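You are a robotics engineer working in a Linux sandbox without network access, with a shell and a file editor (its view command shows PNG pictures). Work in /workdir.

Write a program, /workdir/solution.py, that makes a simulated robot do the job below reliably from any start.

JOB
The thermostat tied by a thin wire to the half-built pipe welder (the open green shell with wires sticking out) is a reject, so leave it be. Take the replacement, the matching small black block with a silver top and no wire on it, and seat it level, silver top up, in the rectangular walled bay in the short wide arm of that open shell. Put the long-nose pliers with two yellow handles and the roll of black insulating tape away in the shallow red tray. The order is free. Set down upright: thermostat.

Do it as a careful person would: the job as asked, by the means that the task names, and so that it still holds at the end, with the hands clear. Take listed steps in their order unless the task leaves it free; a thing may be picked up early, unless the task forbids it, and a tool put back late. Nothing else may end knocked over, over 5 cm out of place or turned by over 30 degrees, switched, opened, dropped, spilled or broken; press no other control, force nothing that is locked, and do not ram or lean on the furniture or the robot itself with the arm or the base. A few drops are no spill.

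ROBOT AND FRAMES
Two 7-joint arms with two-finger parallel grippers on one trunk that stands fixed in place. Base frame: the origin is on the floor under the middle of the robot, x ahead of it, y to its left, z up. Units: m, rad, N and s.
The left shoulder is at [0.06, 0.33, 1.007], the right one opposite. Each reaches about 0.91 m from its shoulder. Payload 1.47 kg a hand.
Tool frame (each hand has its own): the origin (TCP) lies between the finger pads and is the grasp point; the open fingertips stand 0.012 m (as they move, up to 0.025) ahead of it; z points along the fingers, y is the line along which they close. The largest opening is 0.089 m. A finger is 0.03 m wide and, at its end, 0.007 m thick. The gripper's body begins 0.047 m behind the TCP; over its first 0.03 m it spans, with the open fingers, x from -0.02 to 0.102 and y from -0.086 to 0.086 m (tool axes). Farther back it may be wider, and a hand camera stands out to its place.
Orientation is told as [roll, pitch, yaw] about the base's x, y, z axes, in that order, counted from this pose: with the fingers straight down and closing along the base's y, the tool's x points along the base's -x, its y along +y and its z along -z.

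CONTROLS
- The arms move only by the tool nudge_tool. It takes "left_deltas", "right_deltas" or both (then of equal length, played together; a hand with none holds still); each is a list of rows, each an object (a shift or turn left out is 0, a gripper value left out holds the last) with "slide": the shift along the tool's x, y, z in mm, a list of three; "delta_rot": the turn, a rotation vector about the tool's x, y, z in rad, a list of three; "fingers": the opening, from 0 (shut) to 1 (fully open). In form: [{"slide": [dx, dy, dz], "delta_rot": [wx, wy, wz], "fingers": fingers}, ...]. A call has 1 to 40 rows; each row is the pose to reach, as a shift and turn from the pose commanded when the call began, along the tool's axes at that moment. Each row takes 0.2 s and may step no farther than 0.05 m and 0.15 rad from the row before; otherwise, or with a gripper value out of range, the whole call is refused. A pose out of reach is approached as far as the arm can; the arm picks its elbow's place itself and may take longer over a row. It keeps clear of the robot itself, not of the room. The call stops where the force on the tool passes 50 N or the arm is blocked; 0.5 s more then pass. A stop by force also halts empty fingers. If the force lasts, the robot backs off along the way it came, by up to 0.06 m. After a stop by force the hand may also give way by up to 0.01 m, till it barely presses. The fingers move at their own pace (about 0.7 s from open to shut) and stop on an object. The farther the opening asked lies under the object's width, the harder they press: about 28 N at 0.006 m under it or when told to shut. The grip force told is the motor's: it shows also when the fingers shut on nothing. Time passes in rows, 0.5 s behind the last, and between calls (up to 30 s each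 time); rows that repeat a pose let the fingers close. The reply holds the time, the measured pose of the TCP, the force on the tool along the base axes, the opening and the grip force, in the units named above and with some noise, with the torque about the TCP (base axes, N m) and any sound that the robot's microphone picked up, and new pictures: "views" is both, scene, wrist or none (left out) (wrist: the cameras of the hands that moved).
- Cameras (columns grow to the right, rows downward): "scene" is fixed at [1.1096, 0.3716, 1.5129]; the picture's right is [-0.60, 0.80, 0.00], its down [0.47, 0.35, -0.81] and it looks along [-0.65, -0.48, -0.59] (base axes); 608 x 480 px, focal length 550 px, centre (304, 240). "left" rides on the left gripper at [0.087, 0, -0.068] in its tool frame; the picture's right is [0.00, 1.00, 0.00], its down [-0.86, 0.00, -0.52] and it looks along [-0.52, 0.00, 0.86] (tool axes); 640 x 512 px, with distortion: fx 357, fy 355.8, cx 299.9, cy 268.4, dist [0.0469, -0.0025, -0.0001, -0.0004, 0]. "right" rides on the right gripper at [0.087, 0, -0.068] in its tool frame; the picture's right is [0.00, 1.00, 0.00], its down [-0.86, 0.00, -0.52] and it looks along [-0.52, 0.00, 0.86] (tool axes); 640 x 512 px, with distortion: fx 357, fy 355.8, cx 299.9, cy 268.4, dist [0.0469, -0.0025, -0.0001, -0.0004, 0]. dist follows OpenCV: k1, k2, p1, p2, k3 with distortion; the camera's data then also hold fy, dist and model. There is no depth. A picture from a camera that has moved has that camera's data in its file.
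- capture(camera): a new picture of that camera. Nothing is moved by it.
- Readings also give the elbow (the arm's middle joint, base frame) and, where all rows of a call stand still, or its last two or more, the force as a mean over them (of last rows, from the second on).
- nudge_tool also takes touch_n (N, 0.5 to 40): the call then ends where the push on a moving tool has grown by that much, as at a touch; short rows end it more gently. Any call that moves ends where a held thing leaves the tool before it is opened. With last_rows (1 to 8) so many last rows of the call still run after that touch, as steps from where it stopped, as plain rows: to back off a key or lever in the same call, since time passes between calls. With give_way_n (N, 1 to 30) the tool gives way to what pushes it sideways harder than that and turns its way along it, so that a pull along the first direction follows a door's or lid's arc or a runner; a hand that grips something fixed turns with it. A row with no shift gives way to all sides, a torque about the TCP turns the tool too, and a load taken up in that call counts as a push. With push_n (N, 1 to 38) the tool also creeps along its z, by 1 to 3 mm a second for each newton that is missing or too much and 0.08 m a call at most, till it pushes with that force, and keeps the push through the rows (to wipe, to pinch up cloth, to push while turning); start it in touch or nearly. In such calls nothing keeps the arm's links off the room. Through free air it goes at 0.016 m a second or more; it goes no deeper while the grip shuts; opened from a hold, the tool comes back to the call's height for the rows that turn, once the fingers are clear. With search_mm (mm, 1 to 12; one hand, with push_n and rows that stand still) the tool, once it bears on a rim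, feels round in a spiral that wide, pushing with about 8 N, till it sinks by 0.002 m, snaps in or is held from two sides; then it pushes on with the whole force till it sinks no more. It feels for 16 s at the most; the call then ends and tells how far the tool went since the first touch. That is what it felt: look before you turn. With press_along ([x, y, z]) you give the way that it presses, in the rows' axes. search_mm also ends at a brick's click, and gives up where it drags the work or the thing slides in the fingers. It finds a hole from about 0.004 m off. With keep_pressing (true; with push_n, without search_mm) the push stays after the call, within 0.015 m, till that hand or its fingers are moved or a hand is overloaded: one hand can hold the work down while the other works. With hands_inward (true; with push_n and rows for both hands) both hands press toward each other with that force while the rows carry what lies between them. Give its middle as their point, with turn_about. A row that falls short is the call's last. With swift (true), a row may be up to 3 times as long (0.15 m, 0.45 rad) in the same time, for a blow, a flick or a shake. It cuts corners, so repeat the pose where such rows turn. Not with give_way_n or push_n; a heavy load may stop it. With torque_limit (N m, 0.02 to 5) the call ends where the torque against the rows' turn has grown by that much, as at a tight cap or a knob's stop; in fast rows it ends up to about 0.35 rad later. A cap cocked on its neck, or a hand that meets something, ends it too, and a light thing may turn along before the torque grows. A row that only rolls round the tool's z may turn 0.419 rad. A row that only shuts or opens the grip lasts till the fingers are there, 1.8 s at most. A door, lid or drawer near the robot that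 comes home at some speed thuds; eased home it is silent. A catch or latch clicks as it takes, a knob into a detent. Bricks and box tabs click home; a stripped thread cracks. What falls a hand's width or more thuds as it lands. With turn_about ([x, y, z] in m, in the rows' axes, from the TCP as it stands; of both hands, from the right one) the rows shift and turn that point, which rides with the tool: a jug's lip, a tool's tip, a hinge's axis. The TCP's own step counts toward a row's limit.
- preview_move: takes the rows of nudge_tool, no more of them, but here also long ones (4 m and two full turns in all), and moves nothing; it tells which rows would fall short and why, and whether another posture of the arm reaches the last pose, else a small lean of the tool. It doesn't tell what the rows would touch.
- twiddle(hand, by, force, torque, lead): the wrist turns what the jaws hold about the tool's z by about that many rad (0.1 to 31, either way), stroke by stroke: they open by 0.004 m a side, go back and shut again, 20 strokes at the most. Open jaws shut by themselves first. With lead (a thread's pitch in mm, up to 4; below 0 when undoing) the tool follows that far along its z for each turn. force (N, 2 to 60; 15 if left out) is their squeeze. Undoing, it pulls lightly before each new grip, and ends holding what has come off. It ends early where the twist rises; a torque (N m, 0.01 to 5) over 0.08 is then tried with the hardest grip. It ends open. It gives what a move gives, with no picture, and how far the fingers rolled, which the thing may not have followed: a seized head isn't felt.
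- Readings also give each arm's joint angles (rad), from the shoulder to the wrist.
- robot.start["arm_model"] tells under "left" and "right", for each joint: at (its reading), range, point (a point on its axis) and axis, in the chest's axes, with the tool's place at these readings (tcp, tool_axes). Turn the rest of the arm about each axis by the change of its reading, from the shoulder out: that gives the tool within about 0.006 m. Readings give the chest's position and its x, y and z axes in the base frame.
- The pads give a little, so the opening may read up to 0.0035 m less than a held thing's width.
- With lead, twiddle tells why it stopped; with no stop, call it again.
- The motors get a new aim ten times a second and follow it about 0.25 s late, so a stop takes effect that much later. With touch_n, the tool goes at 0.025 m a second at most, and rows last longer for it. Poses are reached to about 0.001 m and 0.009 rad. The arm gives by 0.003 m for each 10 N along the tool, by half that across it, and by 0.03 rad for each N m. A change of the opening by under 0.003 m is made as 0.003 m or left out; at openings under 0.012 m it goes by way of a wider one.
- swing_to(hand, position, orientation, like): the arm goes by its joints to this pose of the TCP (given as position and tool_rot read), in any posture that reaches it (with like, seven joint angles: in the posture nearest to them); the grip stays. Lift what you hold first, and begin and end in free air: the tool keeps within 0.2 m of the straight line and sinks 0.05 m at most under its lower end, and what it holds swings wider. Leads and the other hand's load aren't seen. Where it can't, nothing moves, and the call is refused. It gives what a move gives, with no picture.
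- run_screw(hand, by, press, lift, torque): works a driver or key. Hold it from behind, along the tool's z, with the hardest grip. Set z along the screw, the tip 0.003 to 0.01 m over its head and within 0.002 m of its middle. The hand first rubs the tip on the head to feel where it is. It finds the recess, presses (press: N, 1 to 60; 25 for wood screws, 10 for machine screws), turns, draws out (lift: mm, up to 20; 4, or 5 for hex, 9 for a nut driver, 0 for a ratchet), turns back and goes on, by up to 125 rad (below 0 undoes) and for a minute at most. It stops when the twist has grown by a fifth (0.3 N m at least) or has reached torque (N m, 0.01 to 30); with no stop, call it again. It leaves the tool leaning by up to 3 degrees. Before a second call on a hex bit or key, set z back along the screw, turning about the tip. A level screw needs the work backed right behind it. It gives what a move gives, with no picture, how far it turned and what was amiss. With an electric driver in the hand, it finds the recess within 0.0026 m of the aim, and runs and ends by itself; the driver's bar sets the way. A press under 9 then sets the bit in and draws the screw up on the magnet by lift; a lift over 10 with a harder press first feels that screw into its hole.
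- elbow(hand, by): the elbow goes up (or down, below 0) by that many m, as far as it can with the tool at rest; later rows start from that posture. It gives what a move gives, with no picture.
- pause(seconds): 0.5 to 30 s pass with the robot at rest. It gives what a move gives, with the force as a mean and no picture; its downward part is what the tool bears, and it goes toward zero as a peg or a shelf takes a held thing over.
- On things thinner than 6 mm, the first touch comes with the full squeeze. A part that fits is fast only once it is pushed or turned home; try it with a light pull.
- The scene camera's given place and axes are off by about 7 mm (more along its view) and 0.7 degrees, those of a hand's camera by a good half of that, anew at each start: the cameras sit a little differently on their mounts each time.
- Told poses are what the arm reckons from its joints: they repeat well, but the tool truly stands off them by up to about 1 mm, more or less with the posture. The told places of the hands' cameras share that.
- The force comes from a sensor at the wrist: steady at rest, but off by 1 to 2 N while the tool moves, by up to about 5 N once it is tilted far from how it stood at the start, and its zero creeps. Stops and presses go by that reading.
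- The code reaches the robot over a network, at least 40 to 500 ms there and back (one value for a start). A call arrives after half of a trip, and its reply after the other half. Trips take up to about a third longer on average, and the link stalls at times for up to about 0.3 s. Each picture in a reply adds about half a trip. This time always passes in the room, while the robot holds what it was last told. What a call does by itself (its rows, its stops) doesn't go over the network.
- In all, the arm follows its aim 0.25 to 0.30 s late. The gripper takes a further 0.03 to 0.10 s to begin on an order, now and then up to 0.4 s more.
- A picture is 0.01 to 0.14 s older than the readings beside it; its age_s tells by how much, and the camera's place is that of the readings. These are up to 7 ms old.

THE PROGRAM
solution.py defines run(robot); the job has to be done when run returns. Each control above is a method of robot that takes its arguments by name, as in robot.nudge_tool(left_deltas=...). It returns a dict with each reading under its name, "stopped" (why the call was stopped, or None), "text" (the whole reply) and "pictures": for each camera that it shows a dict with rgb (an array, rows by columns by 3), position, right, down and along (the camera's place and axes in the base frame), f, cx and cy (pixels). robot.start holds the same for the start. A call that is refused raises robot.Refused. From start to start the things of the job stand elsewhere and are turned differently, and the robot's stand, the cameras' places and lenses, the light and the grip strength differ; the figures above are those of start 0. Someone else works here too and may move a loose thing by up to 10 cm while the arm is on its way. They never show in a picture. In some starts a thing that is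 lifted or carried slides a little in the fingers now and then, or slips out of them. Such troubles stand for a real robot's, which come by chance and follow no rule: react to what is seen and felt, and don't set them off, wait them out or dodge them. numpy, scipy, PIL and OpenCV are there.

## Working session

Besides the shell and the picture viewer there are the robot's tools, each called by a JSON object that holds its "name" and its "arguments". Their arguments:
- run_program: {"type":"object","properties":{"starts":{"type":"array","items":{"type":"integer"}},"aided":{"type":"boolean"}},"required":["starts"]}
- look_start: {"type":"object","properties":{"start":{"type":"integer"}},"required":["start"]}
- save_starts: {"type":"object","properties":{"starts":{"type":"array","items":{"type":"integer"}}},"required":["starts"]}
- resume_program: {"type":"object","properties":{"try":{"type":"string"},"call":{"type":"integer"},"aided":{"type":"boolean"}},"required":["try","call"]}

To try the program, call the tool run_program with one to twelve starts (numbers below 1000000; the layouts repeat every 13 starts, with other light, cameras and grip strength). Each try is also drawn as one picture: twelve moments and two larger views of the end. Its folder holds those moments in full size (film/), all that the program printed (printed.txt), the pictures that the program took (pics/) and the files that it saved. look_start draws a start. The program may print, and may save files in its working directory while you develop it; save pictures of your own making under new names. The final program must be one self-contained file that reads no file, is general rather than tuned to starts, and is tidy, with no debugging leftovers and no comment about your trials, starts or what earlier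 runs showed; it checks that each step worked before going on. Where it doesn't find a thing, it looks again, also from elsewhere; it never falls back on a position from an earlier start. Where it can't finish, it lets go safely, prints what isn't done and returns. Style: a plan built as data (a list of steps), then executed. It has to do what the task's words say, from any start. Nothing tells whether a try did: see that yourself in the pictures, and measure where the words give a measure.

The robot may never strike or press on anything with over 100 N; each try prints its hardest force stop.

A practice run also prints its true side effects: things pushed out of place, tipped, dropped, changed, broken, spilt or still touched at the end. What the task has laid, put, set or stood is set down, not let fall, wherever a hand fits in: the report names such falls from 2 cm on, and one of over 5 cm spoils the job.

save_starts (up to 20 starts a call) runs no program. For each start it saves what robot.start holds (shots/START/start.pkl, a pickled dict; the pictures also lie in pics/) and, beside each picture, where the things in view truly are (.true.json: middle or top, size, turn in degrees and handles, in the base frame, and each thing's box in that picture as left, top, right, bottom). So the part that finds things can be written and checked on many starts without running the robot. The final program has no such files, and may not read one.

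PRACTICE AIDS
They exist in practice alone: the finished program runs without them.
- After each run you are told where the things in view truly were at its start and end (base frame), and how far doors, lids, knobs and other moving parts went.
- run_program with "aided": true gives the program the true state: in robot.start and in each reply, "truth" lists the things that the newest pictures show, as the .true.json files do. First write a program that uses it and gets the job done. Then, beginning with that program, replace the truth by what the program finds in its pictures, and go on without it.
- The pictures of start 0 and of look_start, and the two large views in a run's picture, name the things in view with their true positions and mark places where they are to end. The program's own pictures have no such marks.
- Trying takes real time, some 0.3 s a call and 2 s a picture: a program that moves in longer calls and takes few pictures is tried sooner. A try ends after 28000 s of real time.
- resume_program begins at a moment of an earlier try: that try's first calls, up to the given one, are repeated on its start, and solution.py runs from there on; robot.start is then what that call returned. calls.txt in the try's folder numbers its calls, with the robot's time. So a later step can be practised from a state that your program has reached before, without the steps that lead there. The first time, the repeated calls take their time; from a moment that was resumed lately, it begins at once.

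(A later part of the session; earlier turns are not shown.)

```bash
cd /workdir; cat src/60_planning.py
```

```text
# ---------------------------------------------------------------- grasps, and the room they need

HOVER = 0.05                                # a grasp or place must be in reach this much higher, too
SMALLEST_GAP, EASY_GAP = 0.001, 0.006
RELEASE = 0.004                             # how much wider than a thing the fingers open to leave it


def gripper_points(opening):
    """Points on the fingers, just inside them, on their links and on the gripper's body, in the tool frame."""
    tip, half = fingertip(opening) / MM, opening / 2 / MM
    points = [(x, half + y, tip) for x in (-16, 0, 16) for y in (-3.5, 0, 3.5, 7)]
    points += [(x, half + y, tip - z) for x, y in ((-16, 0), (-16, 7), (-9, 14), (0, 10.5), (9, 14), (16, 7), (16, 0))
               for z in (9, 22, 36)]
    points += [(x, half + y, tip - z) for x in (-14, 14) for y, z in ((28, 55), (44, 73))]
    points += [(-20, 0, -47), (-20, 45, -47), (102, 20, -47)]
    return np.vstack([points, np.multiply(points, (1, -1, 1))]) * MM


def tightness(gaps):
    return np.where(gaps < SMALLEST_GAP, np.inf, 8 * ramp(gaps, EASY_GAP, 0) ** 2)


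def grown(mask, cells):
    return cv2.dilate(mask.astype(np.float32), np.ones((2 * cells + 1,) * 2, np.uint8))


def shrunk(mask, cells):
    return 1 - grown(1 - mask, cells)


@dataclass(eq=False)
class Grasp:
    tool: np.ndarray        # the tool's pose in the thing's frame
    pads: np.ndarray        # the point of the thing between the pads
    width: float            # of the thing there
    squeezed: float         # the opening while it is held
    opening: float          # the opening to come down with
    cost: float
    grounded: bool          # whether the fingertips have to feel for the bench first


def grasp(x, facing, lean, low, middle, width, squeezed, play, cost):
    """A grasp (mm) with the fingers' lowest corner at `low` and the pads centred on (x, 0, middle)."""
    sine, cosine, rise = abs(np.sin(lean)), np.cos(lean), middle - low
    rear = -16 * cosine - rise * sine / cosine
    front = min(-16 * cosine + rise * cosine / max(sine, 1e-6), 16 * cosine - (rise - 32 * sine) * sine / cosine)
    tips = ((x, 0, low + 16 * sine) - np.sign(lean) * (rear + front) / 2 * bearing(facing)) * MM
    rotation = tool_rotation(facing, lean)
    return Grasp(pose(tips - fingertip(squeezed * MM) * rotation[:, 2], rotation), np.array([x, 0, middle]) * MM,
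                 width * MM, squeezed * MM, (width + 2 * play) * MM, cost + 14 * lean ** 2 + 4 / play, low == 0)


GRASPS = {
    THERMOSTAT: [grasp(0, 0, 0, low, 15.5, 22.8, 22.8, play, cost)
                 for low, cost in ((6.5, 0), (10, 4)) for play in (3, 7)],
    TAPE: [grasp(0, 0, lean, low, (low + 19) / 2, 62, 62, play, cost)
           for lean in np.arange(0, 1.0, 0.11) for low, cost in ((3, 0), (8.5, 0.5)) for play in (3.5, 8)],
    PLIERS: [grasp(x, facing, lean, 0, 4.5, 47, 32, play, cost)
             for x, cost in ((-55, 0), (-62, 0), (-47, 0.5), (-72, 1), (-82, 3)) for facing in (0, np.pi)
             for lean in (-0.12, 0, 0.12, 0.24, 0.36, 0.48) for play in (3, 7)
             if (x + 62) * lean * np.cos(facing) >= 0]}     # a raised edge of the pads would ride up the handles' bulge
ROUGH_GRASPS = {                            # good only for taking a thing to a better spot on the bench
    THERMOSTAT: [grasp(0, facing, lean, 4, 14, width, width, 5, 1)
                 for facing, width in ((0, 22.8), (np.pi / 2, 31)) for lean in (0, 0.2, 0.4, 0.6)]
    + [grasp(0, facing, 0, 21, 28, 6, 6, 5, 4) for facing in (0, np.pi / 4, np.pi / 2, -np.pi / 4)],     # by the stem
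    TAPE: [],
    PLIERS: [grasp(x, facing, lean, 0, 4.5, 18, 17, play, 2)
             for x in (-4, 2) for facing in (0, np.pi) for lean in (-0.12, 0, 0.15, 0.3, 0.45) for play in (2, 5)]}
BODIES = {kind: flat(spaced(edge, 48)) for kind, edge in (
    (THERMOSTAT, rectangle(16.5, 11.3)), (TAPE, arc(31)),
    (PLIERS, PLIERS_SIDE[:-2] + [(62, 7), (62, -7)] + mirrored(PLIERS_SIDE[:-2])[::-1] + PLIERS_SIDE[:1]))}


def alike(kind, where):
    """All poses in which the thing lies just as it does at `where`."""
    yaws = np.arange(0, 2 * np.pi - 1e-6, kind.period or np.pi / 12)
    return where[..., None, :, :] @ np.array([flat_pose(0, 0, 0, yaw) for yaw in yaws])


class Surroundings:
    """What a thing on its way has to keep clear of: the other known things, and what pictures show."""

    def __init__(self, known, kind, goal, views, misses):
        self.grid, self.solids, self.misses = Grid((known[kind] + known[goal])[:3, 3] / 2, 0.4, MM), [], misses
        own, shell, bare, clutter, welders = (self.grid.blank() for _ in range(5))
        for other, where in known.items():
            for polygon, height in other.solids:
                mask = self.grid.drawn(moved(where, flat(polygon, height / 2)))
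                if other is kind:
                    own += mask
                else:
                    self.solids.append(self.layer(mask, moved(where, flat(polygon, height))[:, 2].max()))
                    shell += mask * (other is SHELL)
        for view in views:
            pixels = view.pixels(self.grid.points(BENCH + 0.004))
            clear = sample(view.clear, pixels) > 0.99
            empty = sample(np.maximum(view.colour("bench"), view.colour("red")), pixels) > 0.4
            bare, clutter = np.where(clear, empty, bare), np.where(clear, ~empty, clutter)
            pixels = view.pixels(self.grid.points(BENCH + 0.03))
            welders = np.where(sample(view.clear, pixels) > 0.99, sample(view.colour("green"), pixels), welders)
        own = grown(own, 7) > 0
        self.solids.append(self.layer(grown(shrunk(welders * (grown(shell, 20) == 0), 8), 9), BENCH + 0.042))
        self.clutter = [self.layer(grown(shrunk(clutter * ~own, 1), 1), BENCH + 0.007)]
        self.not_bare = [self.layer(shrunk(1 - np.maximum(bare, own), 2), BENCH + 0.007)]

    @staticmethod
    def layer(mask, top):
        return cv2.distanceTransform((mask < 0.5).astype(np.uint8), cv2.DIST_L2, 5) * MM, top

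    def gaps(self, layers, poses, points):
        """For each pose, how near its points come to those layers."""
        points = placed(poses, points)
        cells = np.round(self.grid.cells(points)).astype(int).clip(0, self.grid.count - 1)
        index = cells[..., 1] * self.grid.count + cells[..., 0]
        return np.min([np.hypot(distance.take(index), np.maximum(points[..., 2] - top, 0)).min(axis=-1)
                       for distance, top in layers], axis=0)

    def cost(self, poses, points):
        return tightness(self.gaps(self.solids, poses, points)) + 2 * ramp(self.gaps(self.clutter, poses, points), 0.003, 0)

    def hand_cost(self, hand, tools, opening):
        """The cost of having the tool at each of these poses."""
        costs = hand.strain(pose(HOVER * UP) @ tools)
        fine = np.isfinite(costs)
        costs[fine] += self.cost(tools[fine], gripper_points(opening))
        return costs

    def clear_height(self, poses, points):
        """The height at which a thing passes over all that lies along these poses."""
        poses = poses.copy()
        for height in BENCH + np.arange(0.02, 0.07, 0.002):
            poses[:, 2, 3] = height
            if self.gaps(self.solids, poses, points).min() > 0.007:
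                break
        return height


@dataclass(eq=False)
class Transfer:
    kind: Kind
    hand: Hand
    grasp: Grasp
    start: np.ndarray       # the thing's pose before
    place: np.ndarray       # and after
    goal: object
    room: Surroundings
    cost: float
    held: np.ndarray = None     # the thing's pose in the tool frame, once it is in the fingers


def best_transfer(hand, room, kind, grasps, goal, known):
    """The cheapest way for a hand to take a thing to the goal, or None."""
    starts, best = alike(kind, known[kind]), None
    picks = [(option.cost + 2 * room.misses[option] + room.hand_cost(hand, starts @ option.tool, option.opening), option)
             for option in grasps]
    picks = sorted((pick for pick in picks if np.isfinite(pick[0].min())), key=lambda pick: pick[0].min())
    places, place_costs = goal.places(hand, room, kind, known) if picks else ([], [])
    for costs, option in picks if len(places) else []:
        hopeful = costs.min() + place_costs < (best.cost if best else np.inf)
        if hopeful.any():
            ends = alike(kind, places[hopeful])
            totals = costs.min() + place_costs[hopeful, None] + goal.hand_cost(hand, room, ends, option)
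            if totals.min() < (best.cost if best else np.inf):
                place = ends.reshape(-1, 4, 4)[totals.argmin()]
                best = Transfer(kind, hand, option, starts[costs.argmin()], place, goal, room, totals.min())
    return best


# ---------------------------------------------------------------- where things go

class Goal:
    kind = None             # the thing that receives
    ledge = 0.0             # how far above the place the fingertips find something to rest on
    early = 0.008           # a touch no farther up than this counts as having arrived
    feel = 0.012            # how far below the place the hand goes on feeling for it
    press = None            # how the fingers press a thing home

    def hand_cost(self, hand, room, places, option):
        return room.hand_cost(hand, places @ option.tool, option.width + RELEASE)

    def fitting_grasps(self, hand, room, kind, known):
        """The grasps with which a thing can be put here, each with the cost of doing so."""
        places, costs = self.places(hand, room, kind, known)
        rated = [(option, np.min(costs[:, None] + self.hand_cost(hand, room, alike(kind, places), option), initial=np.inf))
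                 for option in GRASPS[kind]]
        return [(option, option.cost + cost) for option, cost in rated if np.isfinite(cost)]

    def way_in(self, place, known):
        """The thing's poses on its way down to the place."""
        return [place @ pose(0.035 * UP), place @ pose(0.01 * UP)]


class Bay(Goal):
    """The thermostat's place in the shell."""
    kind, ledge, early, feel = SHELL, 0.0084, 0.004, 0.003
    press = grasp(0, 0, 0, 17, 25, 14, 14, 1, 0)        # a fingertip on either side of the stem
    SEAT = flat_pose(0, 0, 0.002, np.pi / 2)

    def places(self, hand, room, kind, known):
        return (known[SHELL] @ self.SEAT)[None], np.zeros(1)

    def way_in(self, place, known):
        """Come down beside the wire that crosses the bay and push it aside with the leading edge dipped."""
        axes = known[SHELL][:3, :3]
        return [pose(place[:3, 3] + axes @ (x * MM, 0, z * MM), turn(dip * axes[:, 1]) @ place[:3, :3])
                for x, z, dip in ((-18, 36, 0), (-18, 20, 0.14), (-18, 11.7, 0.14), (-8, 11.7, 0.14), (0, 10.2, 0))]

    def holds(self, kind, known):
        inside = inverse(known[SHELL] @ self.SEAT) @ known[kind]
        return bool(np.all(np.abs(inside[:3, 3]) < (0.005, 0.0035, 0.004))
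                    and tilt(inside) < 0.13 and abs(wrapped(heading(inside), np.pi)) < 0.2)


class Tray(Goal):
    """Places in the tray: the pliers lie corner to corner, the tape beside their jaws."""
    kind, early, feel = TRAY, 0.012, 0.001
    FLOOR, INSIDE = 0.002, np.array([0.063, 0.083])

    def free_places(self, room, kind, known):
        if kind is PLIERS:
            yaws = [quarter + side * angle for quarter in (np.pi / 2, -np.pi / 2) for side in (1, -1)
                    for angle in np.radians(np.arange(25, 38, 2))]
            middle, spans, step = pose((0.024, 0, 0)), (0.018, 0.006, 0), 0.0015
        else:
            yaws, middle, spans, step = [0.0], np.eye(4), (0.028, 0.048, 0), 0.002
        places = poses_around(known[TRAY] @ pose(self.FLOOR * UP), spans, step, np.outer(yaws, UP)) @ middle
        inside = np.abs(placed(inverse(known[TRAY]) @ places, BODIES[kind])[..., :2]) < self.INSIDE
        places = places[inside.all(axis=(1, 2))]
        costs = room.cost(places, BODIES[kind])
        return places[np.isfinite(costs)], costs[np.isfinite(costs)]

    def crowding(self, hand, room, tapes, known):
        """The cost of laying the pliers down afterwards, with the tape at each of these poses."""
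        places, costs = self.free_places(room, PLIERS, known)
        options = [option for option in GRASPS[PLIERS][::2] if np.isfinite(hand.strain(known[PLIERS] @ option.tool))]
        best = np.full(len(tapes), 40.0)
        if options and len(places):
            totals = costs + np.array([option.cost + self.hand_cost(hand, room, places, option) for option in options])
            for place, cost, choice in zip(places, totals.min(axis=0), totals.argmin(axis=0)):
                if np.isfinite(cost):
                    fingers = moved(options[choice].tool, gripper_points(options[choice].width + RELEASE))
                    taken = moved(place, np.vstack([BODIES[PLIERS], fingers[fingers[:, 2] < 0.022]]))
                    gaps = np.linalg.norm(tapes[:, None, :2, 3] - taken[:, :2], axis=-1).min(axis=1) - 0.032
                    best = np.minimum(best, cost + tightness(gaps))
        return best

    def places(self, hand, room, kind, known):
        places, costs = self.free_places(room, kind, known)
        if kind is TAPE and PLIERS in known and not self.holds(PLIERS, known):
            costs = costs + self.crowding(hand, room, places, known)
        order = np.argsort(costs)[:300]
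        return places[order], costs[order]

    def holds(self, kind, known):
        points = moved(inverse(known[TRAY]) @ known[kind], flat(kind.solids[0][0]))
        return bool(np.all(np.abs(points[:, :2]) < self.INSIDE + 0.003) and points[:, 2].mean() < 0.022)


class Bench(Goal):
    """A free spot nearby at which the hand `taker` gets one of the rated `grasps` on the thing.

    The bench surely extends between the points in `ground`, where things were seen to lie.
    """

    def __init__(self, taker, grasps, ground):
        self.taker, self.grasps, self.ground = taker, grasps, cv2.convexHull(np.float32(ground)[:, :2] / MM)

    def places(self, hand, room, kind, known):
        here = on_bench(known[kind])
        places = poses_around(here, (0.16, 0.16, 0), 0.008)
        places = places[[cv2.pointPolygonTest(self.ground, place[:2, 3] / MM, True) > -10 for place in places]]
        margins = tightness(room.gaps(room.solids + room.not_bare, places, BODIES[kind]) / 3)
        places, margins = places[np.isfinite(margins)], margins[np.isfinite(margins)]
        costs = np.min([cost + room.hand_cost(self.taker, alike(kind, places) @ option.tool, option.opening)
                        for option, cost in self.grasps], axis=(0, 2))
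        return places, costs + margins + 20 * np.linalg.norm(places[:, :3, 3] - here[:3, 3], axis=1)
```

```bash
cd /workdir; cat src/70_job.py
```

```text
# ---------------------------------------------------------------- knowing where things are

KINDS = (SHELL, TRAY, PLIERS, TAPE, THERMOSTAT)
CLOSE_LOOKS = {THERMOSTAT: (0, 0.18), SHELL: (0, 0.20), TAPE: (0, 0.22),        # aim along the thing, distance
               PLIERS: (-0.04, 0.24), TRAY: (0, 0.27)}
WIDE_LOOKS = [("right", (0.73, -0.28), 0.52, 0.55), ("left", (0.68, 0.10), 0.45, 0.5),  # hand, aim, distance, lean
              ("right", (0.62, -0.10), 0.32, 0.3), ("right", (0.62, -0.42), 0.32, 0.3),
              ("right", (0.85, -0.45), 0.34, 0.6), ("right", (0.85, -0.12), 0.34, 0.6),
              ("left", (0.62, 0.25), 0.32, 0.3), ("left", (0.82, 0.15), 0.34, 0.55)]
FAINT, SURE = 0.2, 0.68                     # qualities of a sighting
BASELINE = 0.06                             # between two pictures that show a thing in depth
WIRE_REACH = (0.06, 0.17)                   # how near to the bay and how far from it the reject can lie
WIRE = 0.18                                 # how brightly its wire shows at least


class Eyes:
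    """Keeps track of the things on the bench."""

    def __init__(self, robot):
        self.hands = {side: Hand(robot, side) for side in ("left", "right")}
        self.known, self.handled, self.ground, self.wide_views, self.close_views = {}, set(), [], [], []

    def hand(self, side):
        """A hand to work with; the other one gets out of the way."""
        for other in self.hands.values():
            if other.side != side:
                other.park()
        return self.hands[side]

    def nearest(self, where, side):
        """The side to look from: the given one unless the other is much nearer."""
        return min(self.hands, key=lambda near: apart(pose(self.hands[near].shoulder), where) - 0.22 * (near == side))

    def note(self, kind, where):
        self.known[kind] = where
        self.ground.append(where[:3, 3])

    def resting(self, where):
        """The pose in which a thing would rest there: on the bench, or on the tray's floor."""
        if TRAY in self.known:
            inside = inverse(self.known[TRAY]) @ where
            if np.all(np.abs(inside[:2, 3]) < Tray.INSIDE):
                return self.known[TRAY] @ flat_pose(*inside[:2, 3], Tray.FLOOR, heading(inside))
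        return on_bench(where)

    def spot(self, view, kind, centre, radius, least):
        count = 8 if kind is THERMOSTAT and radius > 0.1 else 3
        found = sightings(view, kind, centre, radius, count, on_bench if kind is TRAY else self.resting)
        return [sighting for sighting in found if sighting.quality > least]

    def may_be_reject(self, kind, where):
        return kind is THERMOSTAT and (
            SHELL not in self.known or WIRE_REACH[0] < apart(where, self.known[SHELL]) < WIRE_REACH[1])

    def wide_look(self, side, aim, distance, lean):
        return self.hand(side).look(np.array([*aim, BENCH]), distance, lean)

    def survey(self):
        for look in WIDE_LOOKS[:2]:
            self.wide_views.append(self.wide_look(*look))
            for kind in (kind for kind in KINDS if kind not in self.known):
                for sighting in self.spot(self.wide_views[-1], kind, look[1], 0.36, SURE):
                    if kind not in self.known and not self.may_be_reject(kind, sighting.pose):
                        self.note(kind, sighting.pose)

    def candidates(self, view, kind, centre, radius):
        found = self.spot(view, kind, centre, radius, FAINT)
        found.sort(key=lambda sighting: 0.2 * self.may_be_reject(kind, sighting.pose) - sighting.quality)
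        return [sighting.pose for sighting in found[:3]]

    def hints(self, kind, side):
        """Places worth a close look: where the thing was last, then what ever wider looks suggest."""
        if kind in self.known:
            last = self.known[kind]
            yield last
            yield from self.candidates(self.close_views[-1], kind, last[:2, 3], 0.13)[:1]
            view = self.wide_look(self.nearest(last, side), last[:2, 3], 0.34, 0.3)
            yield from self.candidates(view, kind, last[:2, 3], 0.2)
        for look in sorted(WIDE_LOOKS, key=lambda look: look[0] != side):
            yield from self.candidates(self.wide_look(*look), kind, look[1], 0.25)

    def inspect(self, kind, hint, side):
        """The thing's pose if a close look shows it at the hint; where it may lie aslant, two looks."""
        hand, (along, distance) = self.hand(self.nearest(hint, side)), CLOSE_LOOKS[kind]
        view = hand.look(moved(on_bench(hint), (along, 0, 0.015)), distance)
        self.close_views = self.close_views[-2:] + [view]
        best = next(iter(self.spot(view, kind, hint[:2, 3], 0.03, FAINT)), None)
        if best is None or self.may_be_reject(kind, best.pose) and wire_strength(view, best.pose) > WIRE:
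            return None
        if best.quality > SURE and kind not in self.handled:
            return best.pose
        across = (best.pose if kind is PLIERS else hand.tool)[:3, 1]
        where, support = fit_aslant([view, hand.look_aside(BASELINE * across)], kind, best.pose)
        lie = inverse(self.resting(where)) @ where
        if best.quality > SURE and abs(lie[2, 3]) < 0.003 and tilt(lie) < 0.08:
            return best.pose
        return where if support > SURE else None

    def locate(self, kind, side):
        """Find a thing with a close look, and bring its neighbours in that picture up to date."""
        tried = []
        for hint in self.hints(kind, side):
            if all(apart(hint, other) > 0.015 for other in tried):
                tried.append(hint)
                where = self.inspect(kind, hint, side)
                if where is not None:
                    break
        else:
            self.known.pop(kind, None)
            raise Trouble(f"the {kind.name} is nowhere to be seen")
        self.note(kind, where)
        for other, last in self.known.items():
            if other not in (kind, SHELL) and apart(last, where) < 0.17:
                for sighting in self.spot(self.close_views[-1], other, last[:2, 3], 0.012, 0.8)[:1]:
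                    self.known[other] = sighting.pose


# ---------------------------------------------------------------- moving things

TOUCH = 4.0                                 # N
STEADY = (4, 0.08)                          # how far a thing just seen may seem to have moved: mm, rad
SLIDING = 0.005                             # a thing that slid this far in the lift is taken anew


class Job(Eyes):

    def __init__(self, robot):
        super().__init__(robot)
        self.transfers, self.misses = 0, Counter()

    def choose(self, kind, goal, hand):
        """The transfer that takes a thing to its goal or, where there is none, one that makes way for it."""
        room = Surroundings(self.known, kind, goal.kind, self.wide_views + self.close_views, self.misses)
        plan = best_transfer(hand, room, kind, GRASPS[kind], goal, self.known)
        if plan:
            return plan
        grasps = goal.fitting_grasps(hand, room, kind, self.known)
        if not grasps and kind is PLIERS and TAPE in self.known and goal.holds(TAPE, self.known):
            return self.choose(TAPE, goal, hand)
        plans = [best_transfer(helper, room, kind, ROUGH_GRASPS[kind], Bench(hand, grasps, self.ground), self.known)
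                 for helper in self.hands.values() if grasps]
        if not any(plans):
            raise Trouble(f"there is no way to move the {kind.name}")
        return min(filter(None, plans), key=lambda plan: plan.cost)

    def pick(self, plan):
        hand, option, name = self.hand(plan.hand.side), plan.grasp, plan.kind.name
        tool = plan.start @ option.tool
        hand.travel(shifted(tool, 0.03 * UP - 0.025 * tool[:3, 2]), opening=option.opening, picture=True)
        where, support = fit_thing(hand.view(), plan.kind, plan.start, STEADY, least=0.4)
        if support < 0.5 or apart(where, plan.start) > 0.004:
            raise Trouble(f"the {name} is no longer where it was")
        plan.start, tool, way_down = where, where @ option.tool, -where[:3, 2]
        self.handled.add(plan.kind)
        hand.move(shifted(tool, -0.03 * way_down), pace=0.015)
        met = hand.move(tool, pace=0.005, touch=TOUCH)
        if option.grounded and not met:
            hand.move(shifted(tool, 0.009 * way_down), pace=0.0015, touch=TOUCH)
        if hand.tool[2, 3] > tool[2, 3] + 0.003:
            self.misses[option] += 1
            raise Trouble(f"the fingers met something beside the {name}")
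        if option.grounded:
            hand.move(hand.aim @ pose((0, 0, fingertip(option.opening) - fingertip(option.width))))
        hand.grip(0.0)
        if abs(hand.opening - option.squeezed) > 0.004:
            self.misses[option] += 1
            raise Trouble(f"the fingers did not close on the {name}")
        plan.held = inverse(option.tool)
        plan.held[::2, 3] = (inverse(hand.tool) @ where)[::2, 3]

    @staticmethod
    def check_grip(plan):
        """See how the thing sits in the fingers now. Gives the picture with the thing left out."""
        view = plan.hand.view(fingers=True)
        where, support = fit_held(view, plan.kind, view.tool @ plan.held, plan.grasp.pads)
        if support < 0.4 or not plan.hand.holding:
            plan.held = inverse(view.tool) @ shifted(view.tool @ plan.held, -0.008 * UP)
            raise Trouble(f"the {plan.kind.name} has slipped in the fingers")
        plan.held = inverse(view.tool) @ where
        view.hide_fingers(plan.hand.opening)
        for polygon, height in plan.kind.solids:
            view.hide(moved(where, np.vstack([flat(polygon), flat(polygon, height)])))
        return view

    def check_place(self, plan, view):
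        """See that the receiving thing is still there and that the fingers fit in as they grip now."""
        kind, hand, room = plan.goal.kind, plan.hand, plan.room
        tool = plan.place @ inverse(plan.held)
        if room.gaps(room.solids, tool, gripper_points(hand.opening)) == 0 or np.isinf(hand.strain(tool)):
            raise Trouble(f"the {plan.kind.name} has slid too far in the fingers")
        where, support = fit_thing(view, kind, self.known[kind], STEADY, least=0.1)
        if support < 0.5 or apart(where, self.known[kind]) > 0.005:
            raise Trouble(f"the {kind.name} is no longer where it was")
        return where @ inverse(self.known[kind]) @ plan.place

    def carry(self, plan, target):
        """Lift the thing just over what is in its way, and take it across to above `target`."""
        hand, grip = plan.hand, inverse(plan.held)
        way = hand.between(hand.aim, target @ grip, np.linspace(0, 1, 60), hand.roll) @ plan.held
        height = max(plan.room.clear_height(way, BODIES[plan.kind]), target[2, 3], way[0, 2, 3])
        hand.move(shifted(hand.aim, (height - way[0, 2, 3]) * UP), pace=0.008, picture=True)
        return shifted(target, (height - target[2, 3]) * UP)

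    @staticmethod
    def set_down(plan, place, way):
        """Lower the thing along `way` and on to its place, until something touches."""
        hand, grip = plan.hand, inverse(plan.held)
        if not hand.move(*[where @ grip for where in way], pace=0.004, touch=TOUCH + 2):
            hand.move(shifted(place, -plan.goal.feel * UP) @ grip, pace=0.0015, touch=TOUCH)

    @staticmethod
    def arrived(plan, place):
        """Whether the thing is down, or the fingertips are as far in as they can go."""
        tool = inverse(place) @ plan.hand.tool
        tips = moved(tool, gripper_points(plan.hand.opening))[:, 2].min()
        return min((tool @ plan.held)[2, 3], tips - plan.goal.ledge) < plan.goal.early

    def to_bench(self, plan, place):
        plan.hand.move(self.carry(plan, place) @ inverse(plan.held), pace=0.012)
        self.set_down(plan, place, [shifted(place, 0.008 * UP)])

    def to_goal(self, plan):
        for aside in (0, 0.0015, -0.0015):
            over, before = self.carry(plan, plan.goal.way_in(plan.place, self.known)[0]), plan.held
            self.check_grip(plan)
            if not aside and -difference(before, plan.held)[2] > SLIDING:
                raise Trouble(f"the {plan.kind.name} is sliding out of the fingers")
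            plan.hand.move(over @ inverse(plan.held), pace=0.02, picture=True)
            place = self.check_place(plan, self.check_grip(plan)) @ pose((0, aside, 0))
            self.set_down(plan, place, plan.goal.way_in(place, self.known))
            if not self.arrived(plan, place):
                self.check_grip(plan)
            if self.arrived(plan, place):
                return place
        raise Trouble(f"the {plan.kind.name} does not go down into its place")

    def put_back(self, plan):
        """Take the thing back to where it lay or, if the arm is kept from that, straight down."""
        try:
            self.to_bench(plan, plan.start)
        except Trouble:
            if plan.hand.holding:
                plan.hand.move(shifted(plan.hand.aim, -0.07 * UP), pace=0.003, touch=TOUCH)

    def let_go(self, plan):
        hand = plan.hand
        if plan.held is not None:
            self.known[plan.kind] = hand.tool @ plan.held
        if hand.holding:
            hand.grip(max(hand.opening, plan.grasp.width) + RELEASE)

    @staticmethod
    def press_home(hand, place, press):
        """Press a thing down with the fingertips, held as for the grasp `press`."""
        tool = place @ press.tool
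        hand.move(shifted(tool, 0.012 * UP), pace=0.006)
        hand.grip(press.width)
        hand.move(shifted(tool, -0.003 * UP), pace=0.0015, touch=TOUCH)

    def transfer(self, plan):
        """Carry out a transfer; after trouble on the way the thing goes back to where it lay."""
        self.transfers += 1
        try:
            self.pick(plan)
            place = self.to_goal(plan) if plan.goal.kind else self.to_bench(plan, plan.place)
        except Trouble:
            if plan.held is not None and plan.hand.holding:
                self.put_back(plan)
            raise
        finally:
            self.let_go(plan)
        if plan.goal.press:
            self.press_home(plan.hand, place, plan.goal.press)

    def attempt(self, step, tries):
        """Look, and act on what is seen, until the step is seen to be done. Gives whether it is."""
        for left in range(tries, -1, -1):
            try:
                self.locate(step.goal.kind, step.side)
                self.locate(step.thing, step.side)
                if step.goal.holds(step.thing, self.known):
                    return True
                plan = self.choose(step.thing, step.goal, self.hands[step.side]) if left else None
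            except Trouble as trouble:
                print(f"{step.text}: {trouble}")
                return False
            try:
                if plan:
                    self.transfer(plan)
            except Trouble as trouble:
                print(f"{step.text}: {trouble}; looking again")
        return False


# ---------------------------------------------------------------- the plan

@dataclass
class Step:
    text: str
    thing: Kind
    goal: Goal
    side: str


PLAN = [
    Step("seat the spare thermostat in the shell's bay", THERMOSTAT, Bay(), "left"),
    Step("put the insulating tape in the red tray", TAPE, Tray(), "right"),
    Step("put the long-nose pliers in the red tray", PLIERS, Tray(), "right"),
]
TRIES = (6, 4, 3, 0)                        # for each step, in each round through the plan; the last round only looks


def run(robot):
    """Go through the plan until a whole round finds nothing more to move, then clear the hands."""
    job, undone = Job(robot), PLAN
    try:
        job.survey()
        for tries in TRIES:
            transfers = job.transfers
            undone = [step for step in PLAN if not job.attempt(step, tries)]
            if job.transfers == transfers and not undone:
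                break
        for hand in job.hands.values():
            hand.park()
    except Trouble as trouble:
        print("stopped:", trouble)
    for step in PLAN:
        print("NOT DONE:" if step in undone else "done:", step.text)
```

```bash
cd /workdir; cat src/10_geometry.py src/20_views.py
```

```text
"""Seat the spare thermostat in the pipe welder's bay; put pliers and tape in the red tray.

Things are found by matching their shapes in the hand cameras' pictures. Grasps and places
are chosen by checking the gripper's shape and the arm's reach against what was seen.
Lengths are in m and angles in rad; a pose is a 4 x 4 matrix in the base frame.
"""
from collections import Counter
from dataclasses import dataclass
from itertools import product

import cv2
import numpy as np
from scipy.spatial.transform import Rotation

MM = 0.001
BENCH = 0.800                               # height of the bench top
UP = np.array([0.0, 0.0, 1.0])


class Trouble(Exception):
    """A step did not work; the text says why."""


# ---------------------------------------------------------------- poses

def turn(vector):
    return Rotation.from_rotvec(vector).as_matrix()


def pose(position=(0, 0, 0), rotation=None):
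    matrix = np.tile(np.eye(4), (*np.shape(position)[:-1], 1, 1))
    matrix[..., :3, 3] = position
    if rotation is not None:
        matrix[..., :3, :3] = rotation
    return matrix


def flat_pose(x, y, z, yaw):
    return pose((x, y, z), turn(yaw * UP))


def shifted(matrix, shift):
    return pose(matrix[:3, 3] + shift, matrix[:3, :3])


def moved(matrix, points):
    return np.asarray(points) @ matrix[:3, :3].T + matrix[:3, 3]


def placed(poses, points):
    """The points as they lie at each of the poses."""
    return points @ np.swapaxes(poses[..., :3, :3], -1, -2) + poses[..., None, :3, 3]


def inverse(matrix):
    return np.linalg.inv(matrix)


def nudged(matrix, change):
    """A pose shifted and turned about its own origin, along its own axes."""
    return matrix @ pose(change[..., :3], turn(change[..., 3:]))


def difference(start, end):
    """The shift and turn that nudge one pose into the other."""
    offset = inverse(start) @ end
    return np.r_[offset[:3, 3], Rotation.from_matrix(offset[:3, :3]).as_rotvec()]


def heading(matrix):
    return np.arctan2(matrix[1, 0], matrix[0, 0])


def tilt(matrix):
    return np.arccos(np.clip(matrix[2, 2], -1, 1))


def on_bench(matrix):
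    return flat_pose(*matrix[:2, 3], BENCH, heading(matrix))


def apart(a, b):
    """Distance between two poses as seen from above."""
    return np.linalg.norm(a[:2, 3] - b[:2, 3])


def wrapped(angle, period=2 * np.pi):
    return (angle + period / 2) % period - period / 2


def unit(vectors):
    return vectors / (np.linalg.norm(vectors, axis=-1, keepdims=True) + 1e-12)


def bearing(angle):
    return np.array([np.cos(angle), np.sin(angle), 0.0])


# ---------------------------------------------------------------- pictures

FULL_OPENING = 0.0888
CAMERA_DIP = np.radians(31.2)
CAMERA_ON_TOOL = pose((0.087, 0, -0.068), np.array([
    [0, -np.cos(CAMERA_DIP), -np.sin(CAMERA_DIP)],
    [1, 0, 0],
    [0, -np.sin(CAMERA_DIP), np.cos(CAMERA_DIP)]]))


def fingertip(opening):
    """How far the fingertips stand ahead of the TCP; they ride on swinging links."""
    return np.sqrt(0.055 ** 2 - (opening / 2 - 0.009) ** 2) - 0.030


def sample(image, pixels):
    """A picture's values at a two-dimensional array of pixels."""
    pixels = np.nan_to_num(pixels).clip(-1e4, 1e4).astype(np.float32)
    return cv2.remap(image, pixels[..., 0], pixels[..., 1], cv2.INTER_LINEAR,
                     borderMode=cv2.BORDER_REPLICATE)


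def blur(image, sigma):
    return cv2.GaussianBlur(image, (0, 0), sigma)


def ramp(values, zero, one):
    return np.clip((values - zero) / (one - zero), 0, 1)


class View:
    """A hand camera's picture, taken with the tool at `tool`; `mount` is the camera's pose on the tool."""

    def __init__(self, picture, tool, mount=CAMERA_ON_TOOL, opening=None, bench_rgb=None):
        self.rgb = picture["rgb"].astype(np.float32)
        self.focal = np.array([picture["f"], picture.get("fy", picture["f"])])
        self.centre = np.array([picture["cx"], picture["cy"]])
        self.radial = np.array(picture.get("dist", (0, 0)))[:2]
        self.tool, self.camera = tool, tool @ mount
        self.eye = self.camera[:3, 3]
        self.clear = np.zeros(self.rgb.shape[:2], np.float32)
        self.clear[3:-3, 3:-3] = 1
        if opening is not None:
            self.hide_fingers(opening)
        self.bench_rgb = self.commonest_colour() if bench_rgb is None else bench_rgb
        self.colours = {}

    def commonest_colour(self):
        """The bench's colour: the median of the dull pixels over the work area."""
        points = np.mgrid[0.6:0.95:0.005, -0.45:0.3:0.005, BENCH:BENCH:1j].reshape(3, -1).T
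        colours = sample(self.rgb, self.pixels(points)[None])[0] + 8
        dull = self.shows(points) & (colours.max(axis=1) < 1.7 * colours.min(axis=1))
        return np.median(colours[dull] if dull.any() else colours, axis=0)

    def hide_fingers(self, opening):
        tip, half = fingertip(opening), opening / 2
        for side in (1, -1):
            corners = [(x, side * (half + y), tip + z) for x in (-0.016, 0.016) for y, z in
                       ((0, 0), (0.008, 0), (0.014, -0.008), (0.024, -0.05), (-0.004, -0.06))]
            self.hide(moved(self.tool, corners))

    def hide(self, points):
        """Leave out the part of the picture that lies behind these points."""
        cv2.fillConvexPoly(self.clear, cv2.convexHull(self.pixels(points).astype(np.int32)), 0)

    def pixels(self, points):
        local = (np.asarray(points) - self.eye) @ self.camera[:3, :3]
        ray = local[..., :2] / np.maximum(local[..., 2:], 1e-3)
        square = np.minimum(np.sum(ray * ray, axis=-1, keepdims=True), 4.0)
        return self.centre + self.focal * ray * (1 + square * (self.radial[0] + square * self.radial[1]))

    def shows(self, points):
        return sample(self.clear, self.pixels(points).reshape(1, -1, 2))[0] > 0.99

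    def scale(self, point):
        """Pixels per mm at a point."""
        return self.focal[0] * MM / max((point - self.eye) @ self.camera[:3, 2], 0.03)

    def channel(self, name):
        """A mix of the picture's colours in which one material stands out bright."""
        red, green, blue = cv2.split(self.rgb)
        return {"grey": lambda: (red + green + blue) / 3,
                "steel": lambda: 2 * blue - np.maximum(red, green),
                "green": lambda: green - 0.5 * np.maximum(red, blue),
                "yellow": lambda: np.minimum(red, green) - blue,
                "red": lambda: 200 * (red - green) / (red + green + 30)}[name]()

    def colour(self, name):
        """How much each pixel looks like a material, from 0 to 1; "not ..." gives the rest."""
        if name.startswith("not "):
            return 1 - self.colour(name[4:])
        if name not in self.colours:
            red, green, blue = cv2.split(np.log((blur(self.rgb, 0.7) + 8) / self.bench_rgb))
            rosy, cool, light = red - green, blue - (red + green) / 2, (red + green + blue) / 3
            self.colours[name] = {
                "red": lambda: ramp(rosy, 0.25, 0.45) * ramp(blue - green, -0.4, -0.2),
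                "yellow": lambda: ramp(cool, -0.3, -0.55) * ramp(np.abs(rosy), 0.45, 0.3),
                "green": lambda: ramp(rosy, -0.4, -0.7) * ramp(blue - green, -0.25, -0.45),
                "steel": lambda: ramp(cool, 0.04, 0.11) * ramp(light, -0.6, -0.3) * ramp(np.abs(rosy), 0.4, 0.25),
                "black": lambda: ramp(cool, 0.04, 0.12) * ramp(light, 0.5, 0.25),
                "card": lambda: ramp(light, -0.25, 0.05) * ramp(np.abs(cool + 0.07), 0.2, 0.12),
                "bench": lambda: ramp(np.abs(cool + 0.1), 0.26, 0.18) * ramp(np.abs(light + 0.1), 0.6, 0.4)
                * ramp(np.abs(rosy), 0.35, 0.2)}[name]()
        return self.colours[name]


# ---------------------------------------------------------------- fitting outlines to a picture

RISE, FALL, STEP, RIDGE = range(4)          # what the picture does across a line, going outward


def line(start, end, outward, kind, spacing=1.5):
    """Samples along a straight edge given in mm: rows of point, tangent, outward, kind."""
    start, end = np.array(start, float), np.array(end, float)
    count = max(2, int(np.linalg.norm(end - start) / spacing) + 1)
    rest = np.r_[unit(end - start), outward, kind]
    return np.c_[np.linspace(start, end, count) * MM, np.tile(rest, (count, 1))]


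def circle(x, y, z, radius, kind, count=16):
    angles = np.linspace(0, 2 * np.pi, count, endpoint=False)
    outward = np.c_[np.cos(angles), np.sin(angles), np.zeros(count)]
    return np.c_[(radius * outward + (x, y, z)) * MM, np.cross(UP, outward), outward, np.full(count, kind)]


def project_outline(view, outline, where):
    """Pixels of an outline's samples, with unit tangents and outward normals."""
    points = outline[:, :3]
    pixels = view.pixels(moved(where, points))
    tangent = unit(view.pixels(moved(where, points + 1e-4 * outline[:, 3:6])) - pixels)
    outward = view.pixels(moved(where, points + 1e-4 * outline[:, 6:9])) - pixels
    normal = tangent[:, ::-1] * (1, -1)
    return pixels, tangent, normal * np.sign(np.sum(normal * outward, axis=1, keepdims=True))


def edge_response(image, pixels, tangent, normal, kinds, reach, ridge):
    """How well each sample's kind of edge shows at each offset along its normal."""
    pad = int(round(2 * max(ridge, 1.0)))
    steps = np.arange(-2 * reach - pad, 2 * reach + pad + 1) / 2
    across = pixels[:, None] + steps[:, None] * normal[:, None]
    profile = sum(sample(image, across + k * tangent[:, None]) for k in (-1.2, 0, 1.2)) / 3
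    middle = np.arange(pad, len(steps) - pad)
    rise = profile[:, middle + 2] - profile[:, middle - 2]
    sides = profile[:, middle + pad], profile[:, middle - pad]
    crest = profile[:, middle] - 0.5 * (sides[0] + sides[1]) - 0.15 * np.abs(sides[0] - sides[1])
    response = np.choose(kinds[:, None], [rise, -rise, np.abs(rise), crest])
    return steps[middle], response


def find_edges(image, pixels, tangent, normal, kinds, reach, ridge):
    """Offset (px) of the best edge near each sample, and its strength."""
    steps, response = edge_response(image, pixels, tangent, normal, kinds, reach, ridge)
    best = np.argmax(response * np.exp(-0.5 * (steps / reach) ** 2), axis=1)
    rows, inner = np.arange(len(best)), best.clip(1, len(steps) - 2)
    before, peak, after = (response[rows, inner + k] for k in (-1, 0, 1))
    fraction = np.clip(0.5 * (before - after) / np.minimum(before - 2 * peak + after, -1e-6), -1, 1)
    return steps[inner] + 0.5 * fraction, np.where(best == inner, peak, 0)


def fit_outline(shots, start, prior, spread, reaches, contrast, ridge=2.0, least=0.7):
    """Move an outline from `start` onto the edges in `shots`: triples of view, image and outline.

    `spread` says how far each of the six coordinates may stray from `prior`. Gives the pose
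    and the support: the share of the visible outline that lies on an edge of that contrast.
    No less than the share `least` of the outline counts as visible.
    """
    def misses(x):
        where = nudged(prior, x * spread)
        return np.concatenate([np.sum((view.pixels(moved(where, points)) - targets) * normal, axis=1)
                               for view, points, targets, normal in matches])

    spread = np.array(spread, float)
    change = difference(prior, start) / spread
    for reach in reaches:
        matches, trust, count = [], [], 0
        for view, image, outline in shots:
            pixels, tangent, normal = project_outline(view, outline, nudged(prior, change * spread))
            offsets, strength = find_edges(image, pixels, tangent, normal, outline[:, 9].astype(int), reach, ridge)
            visible = sample(view.clear, pixels[None])[0] > 0.99
            used = visible & (strength > contrast)
            matches.append((view, outline[used, :3], (pixels + offsets[:, None] * normal)[used], normal[used]))
            trust = np.r_[trust, np.minimum(strength[used] / (3 * contrast), 1)]
            count += max(visible.sum(), least * len(outline))
        for _ in range(5):
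            miss = misses(change)
            slope = np.array([(misses(change + 0.01 * axis) - miss) / 0.01 for axis in np.eye(6)])
            weighted = slope * trust / (1 + (miss / max(0.6, reach / 3)) ** 2)
            change = change - np.linalg.solve(weighted @ slope.T + np.eye(6), weighted @ miss + change)
    return nudged(prior, change * spread), np.sum(np.abs(misses(change)) < 1.3) / count


def ranked(shots, poses, contrast, width):
    """The poses, first those at which the outline shows best; `width` is that of its edges."""
    scores = 0
    for view, image, outline in shots:
        inward, middle, outward = (view.pixels(placed(poses, outline[:, :3] + across * outline[:, 6:9]))
                                   for across in (-width, 0, width))
        inner, outer = sample(image, inward), sample(image, outward)
        crest = sample(image, middle) - np.maximum(outer, inner)
        response = np.choose(outline[:, 9].astype(int), [outer - inner, inner - outer, np.abs(outer - inner), crest])
        scores = scores + np.sum(np.tanh(response / contrast) * sample(view.clear, middle), axis=1)
    return poses[np.argsort(-scores)]


def poses_around(where, spans, step, turns=((0, 0, 0),)):
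    """A pose shifted over a grid along its own axes, with each of the turns."""
    ticks = [np.arange(-round(span / step), round(span / step) + 1) * step for span in spans]
    shifts = np.stack(np.meshgrid(*ticks), axis=-1).reshape(-1, 3)
    return nudged(where, np.hstack([np.tile(shifts, (len(turns), 1)), np.repeat(turns, len(shifts), axis=0)]))
```

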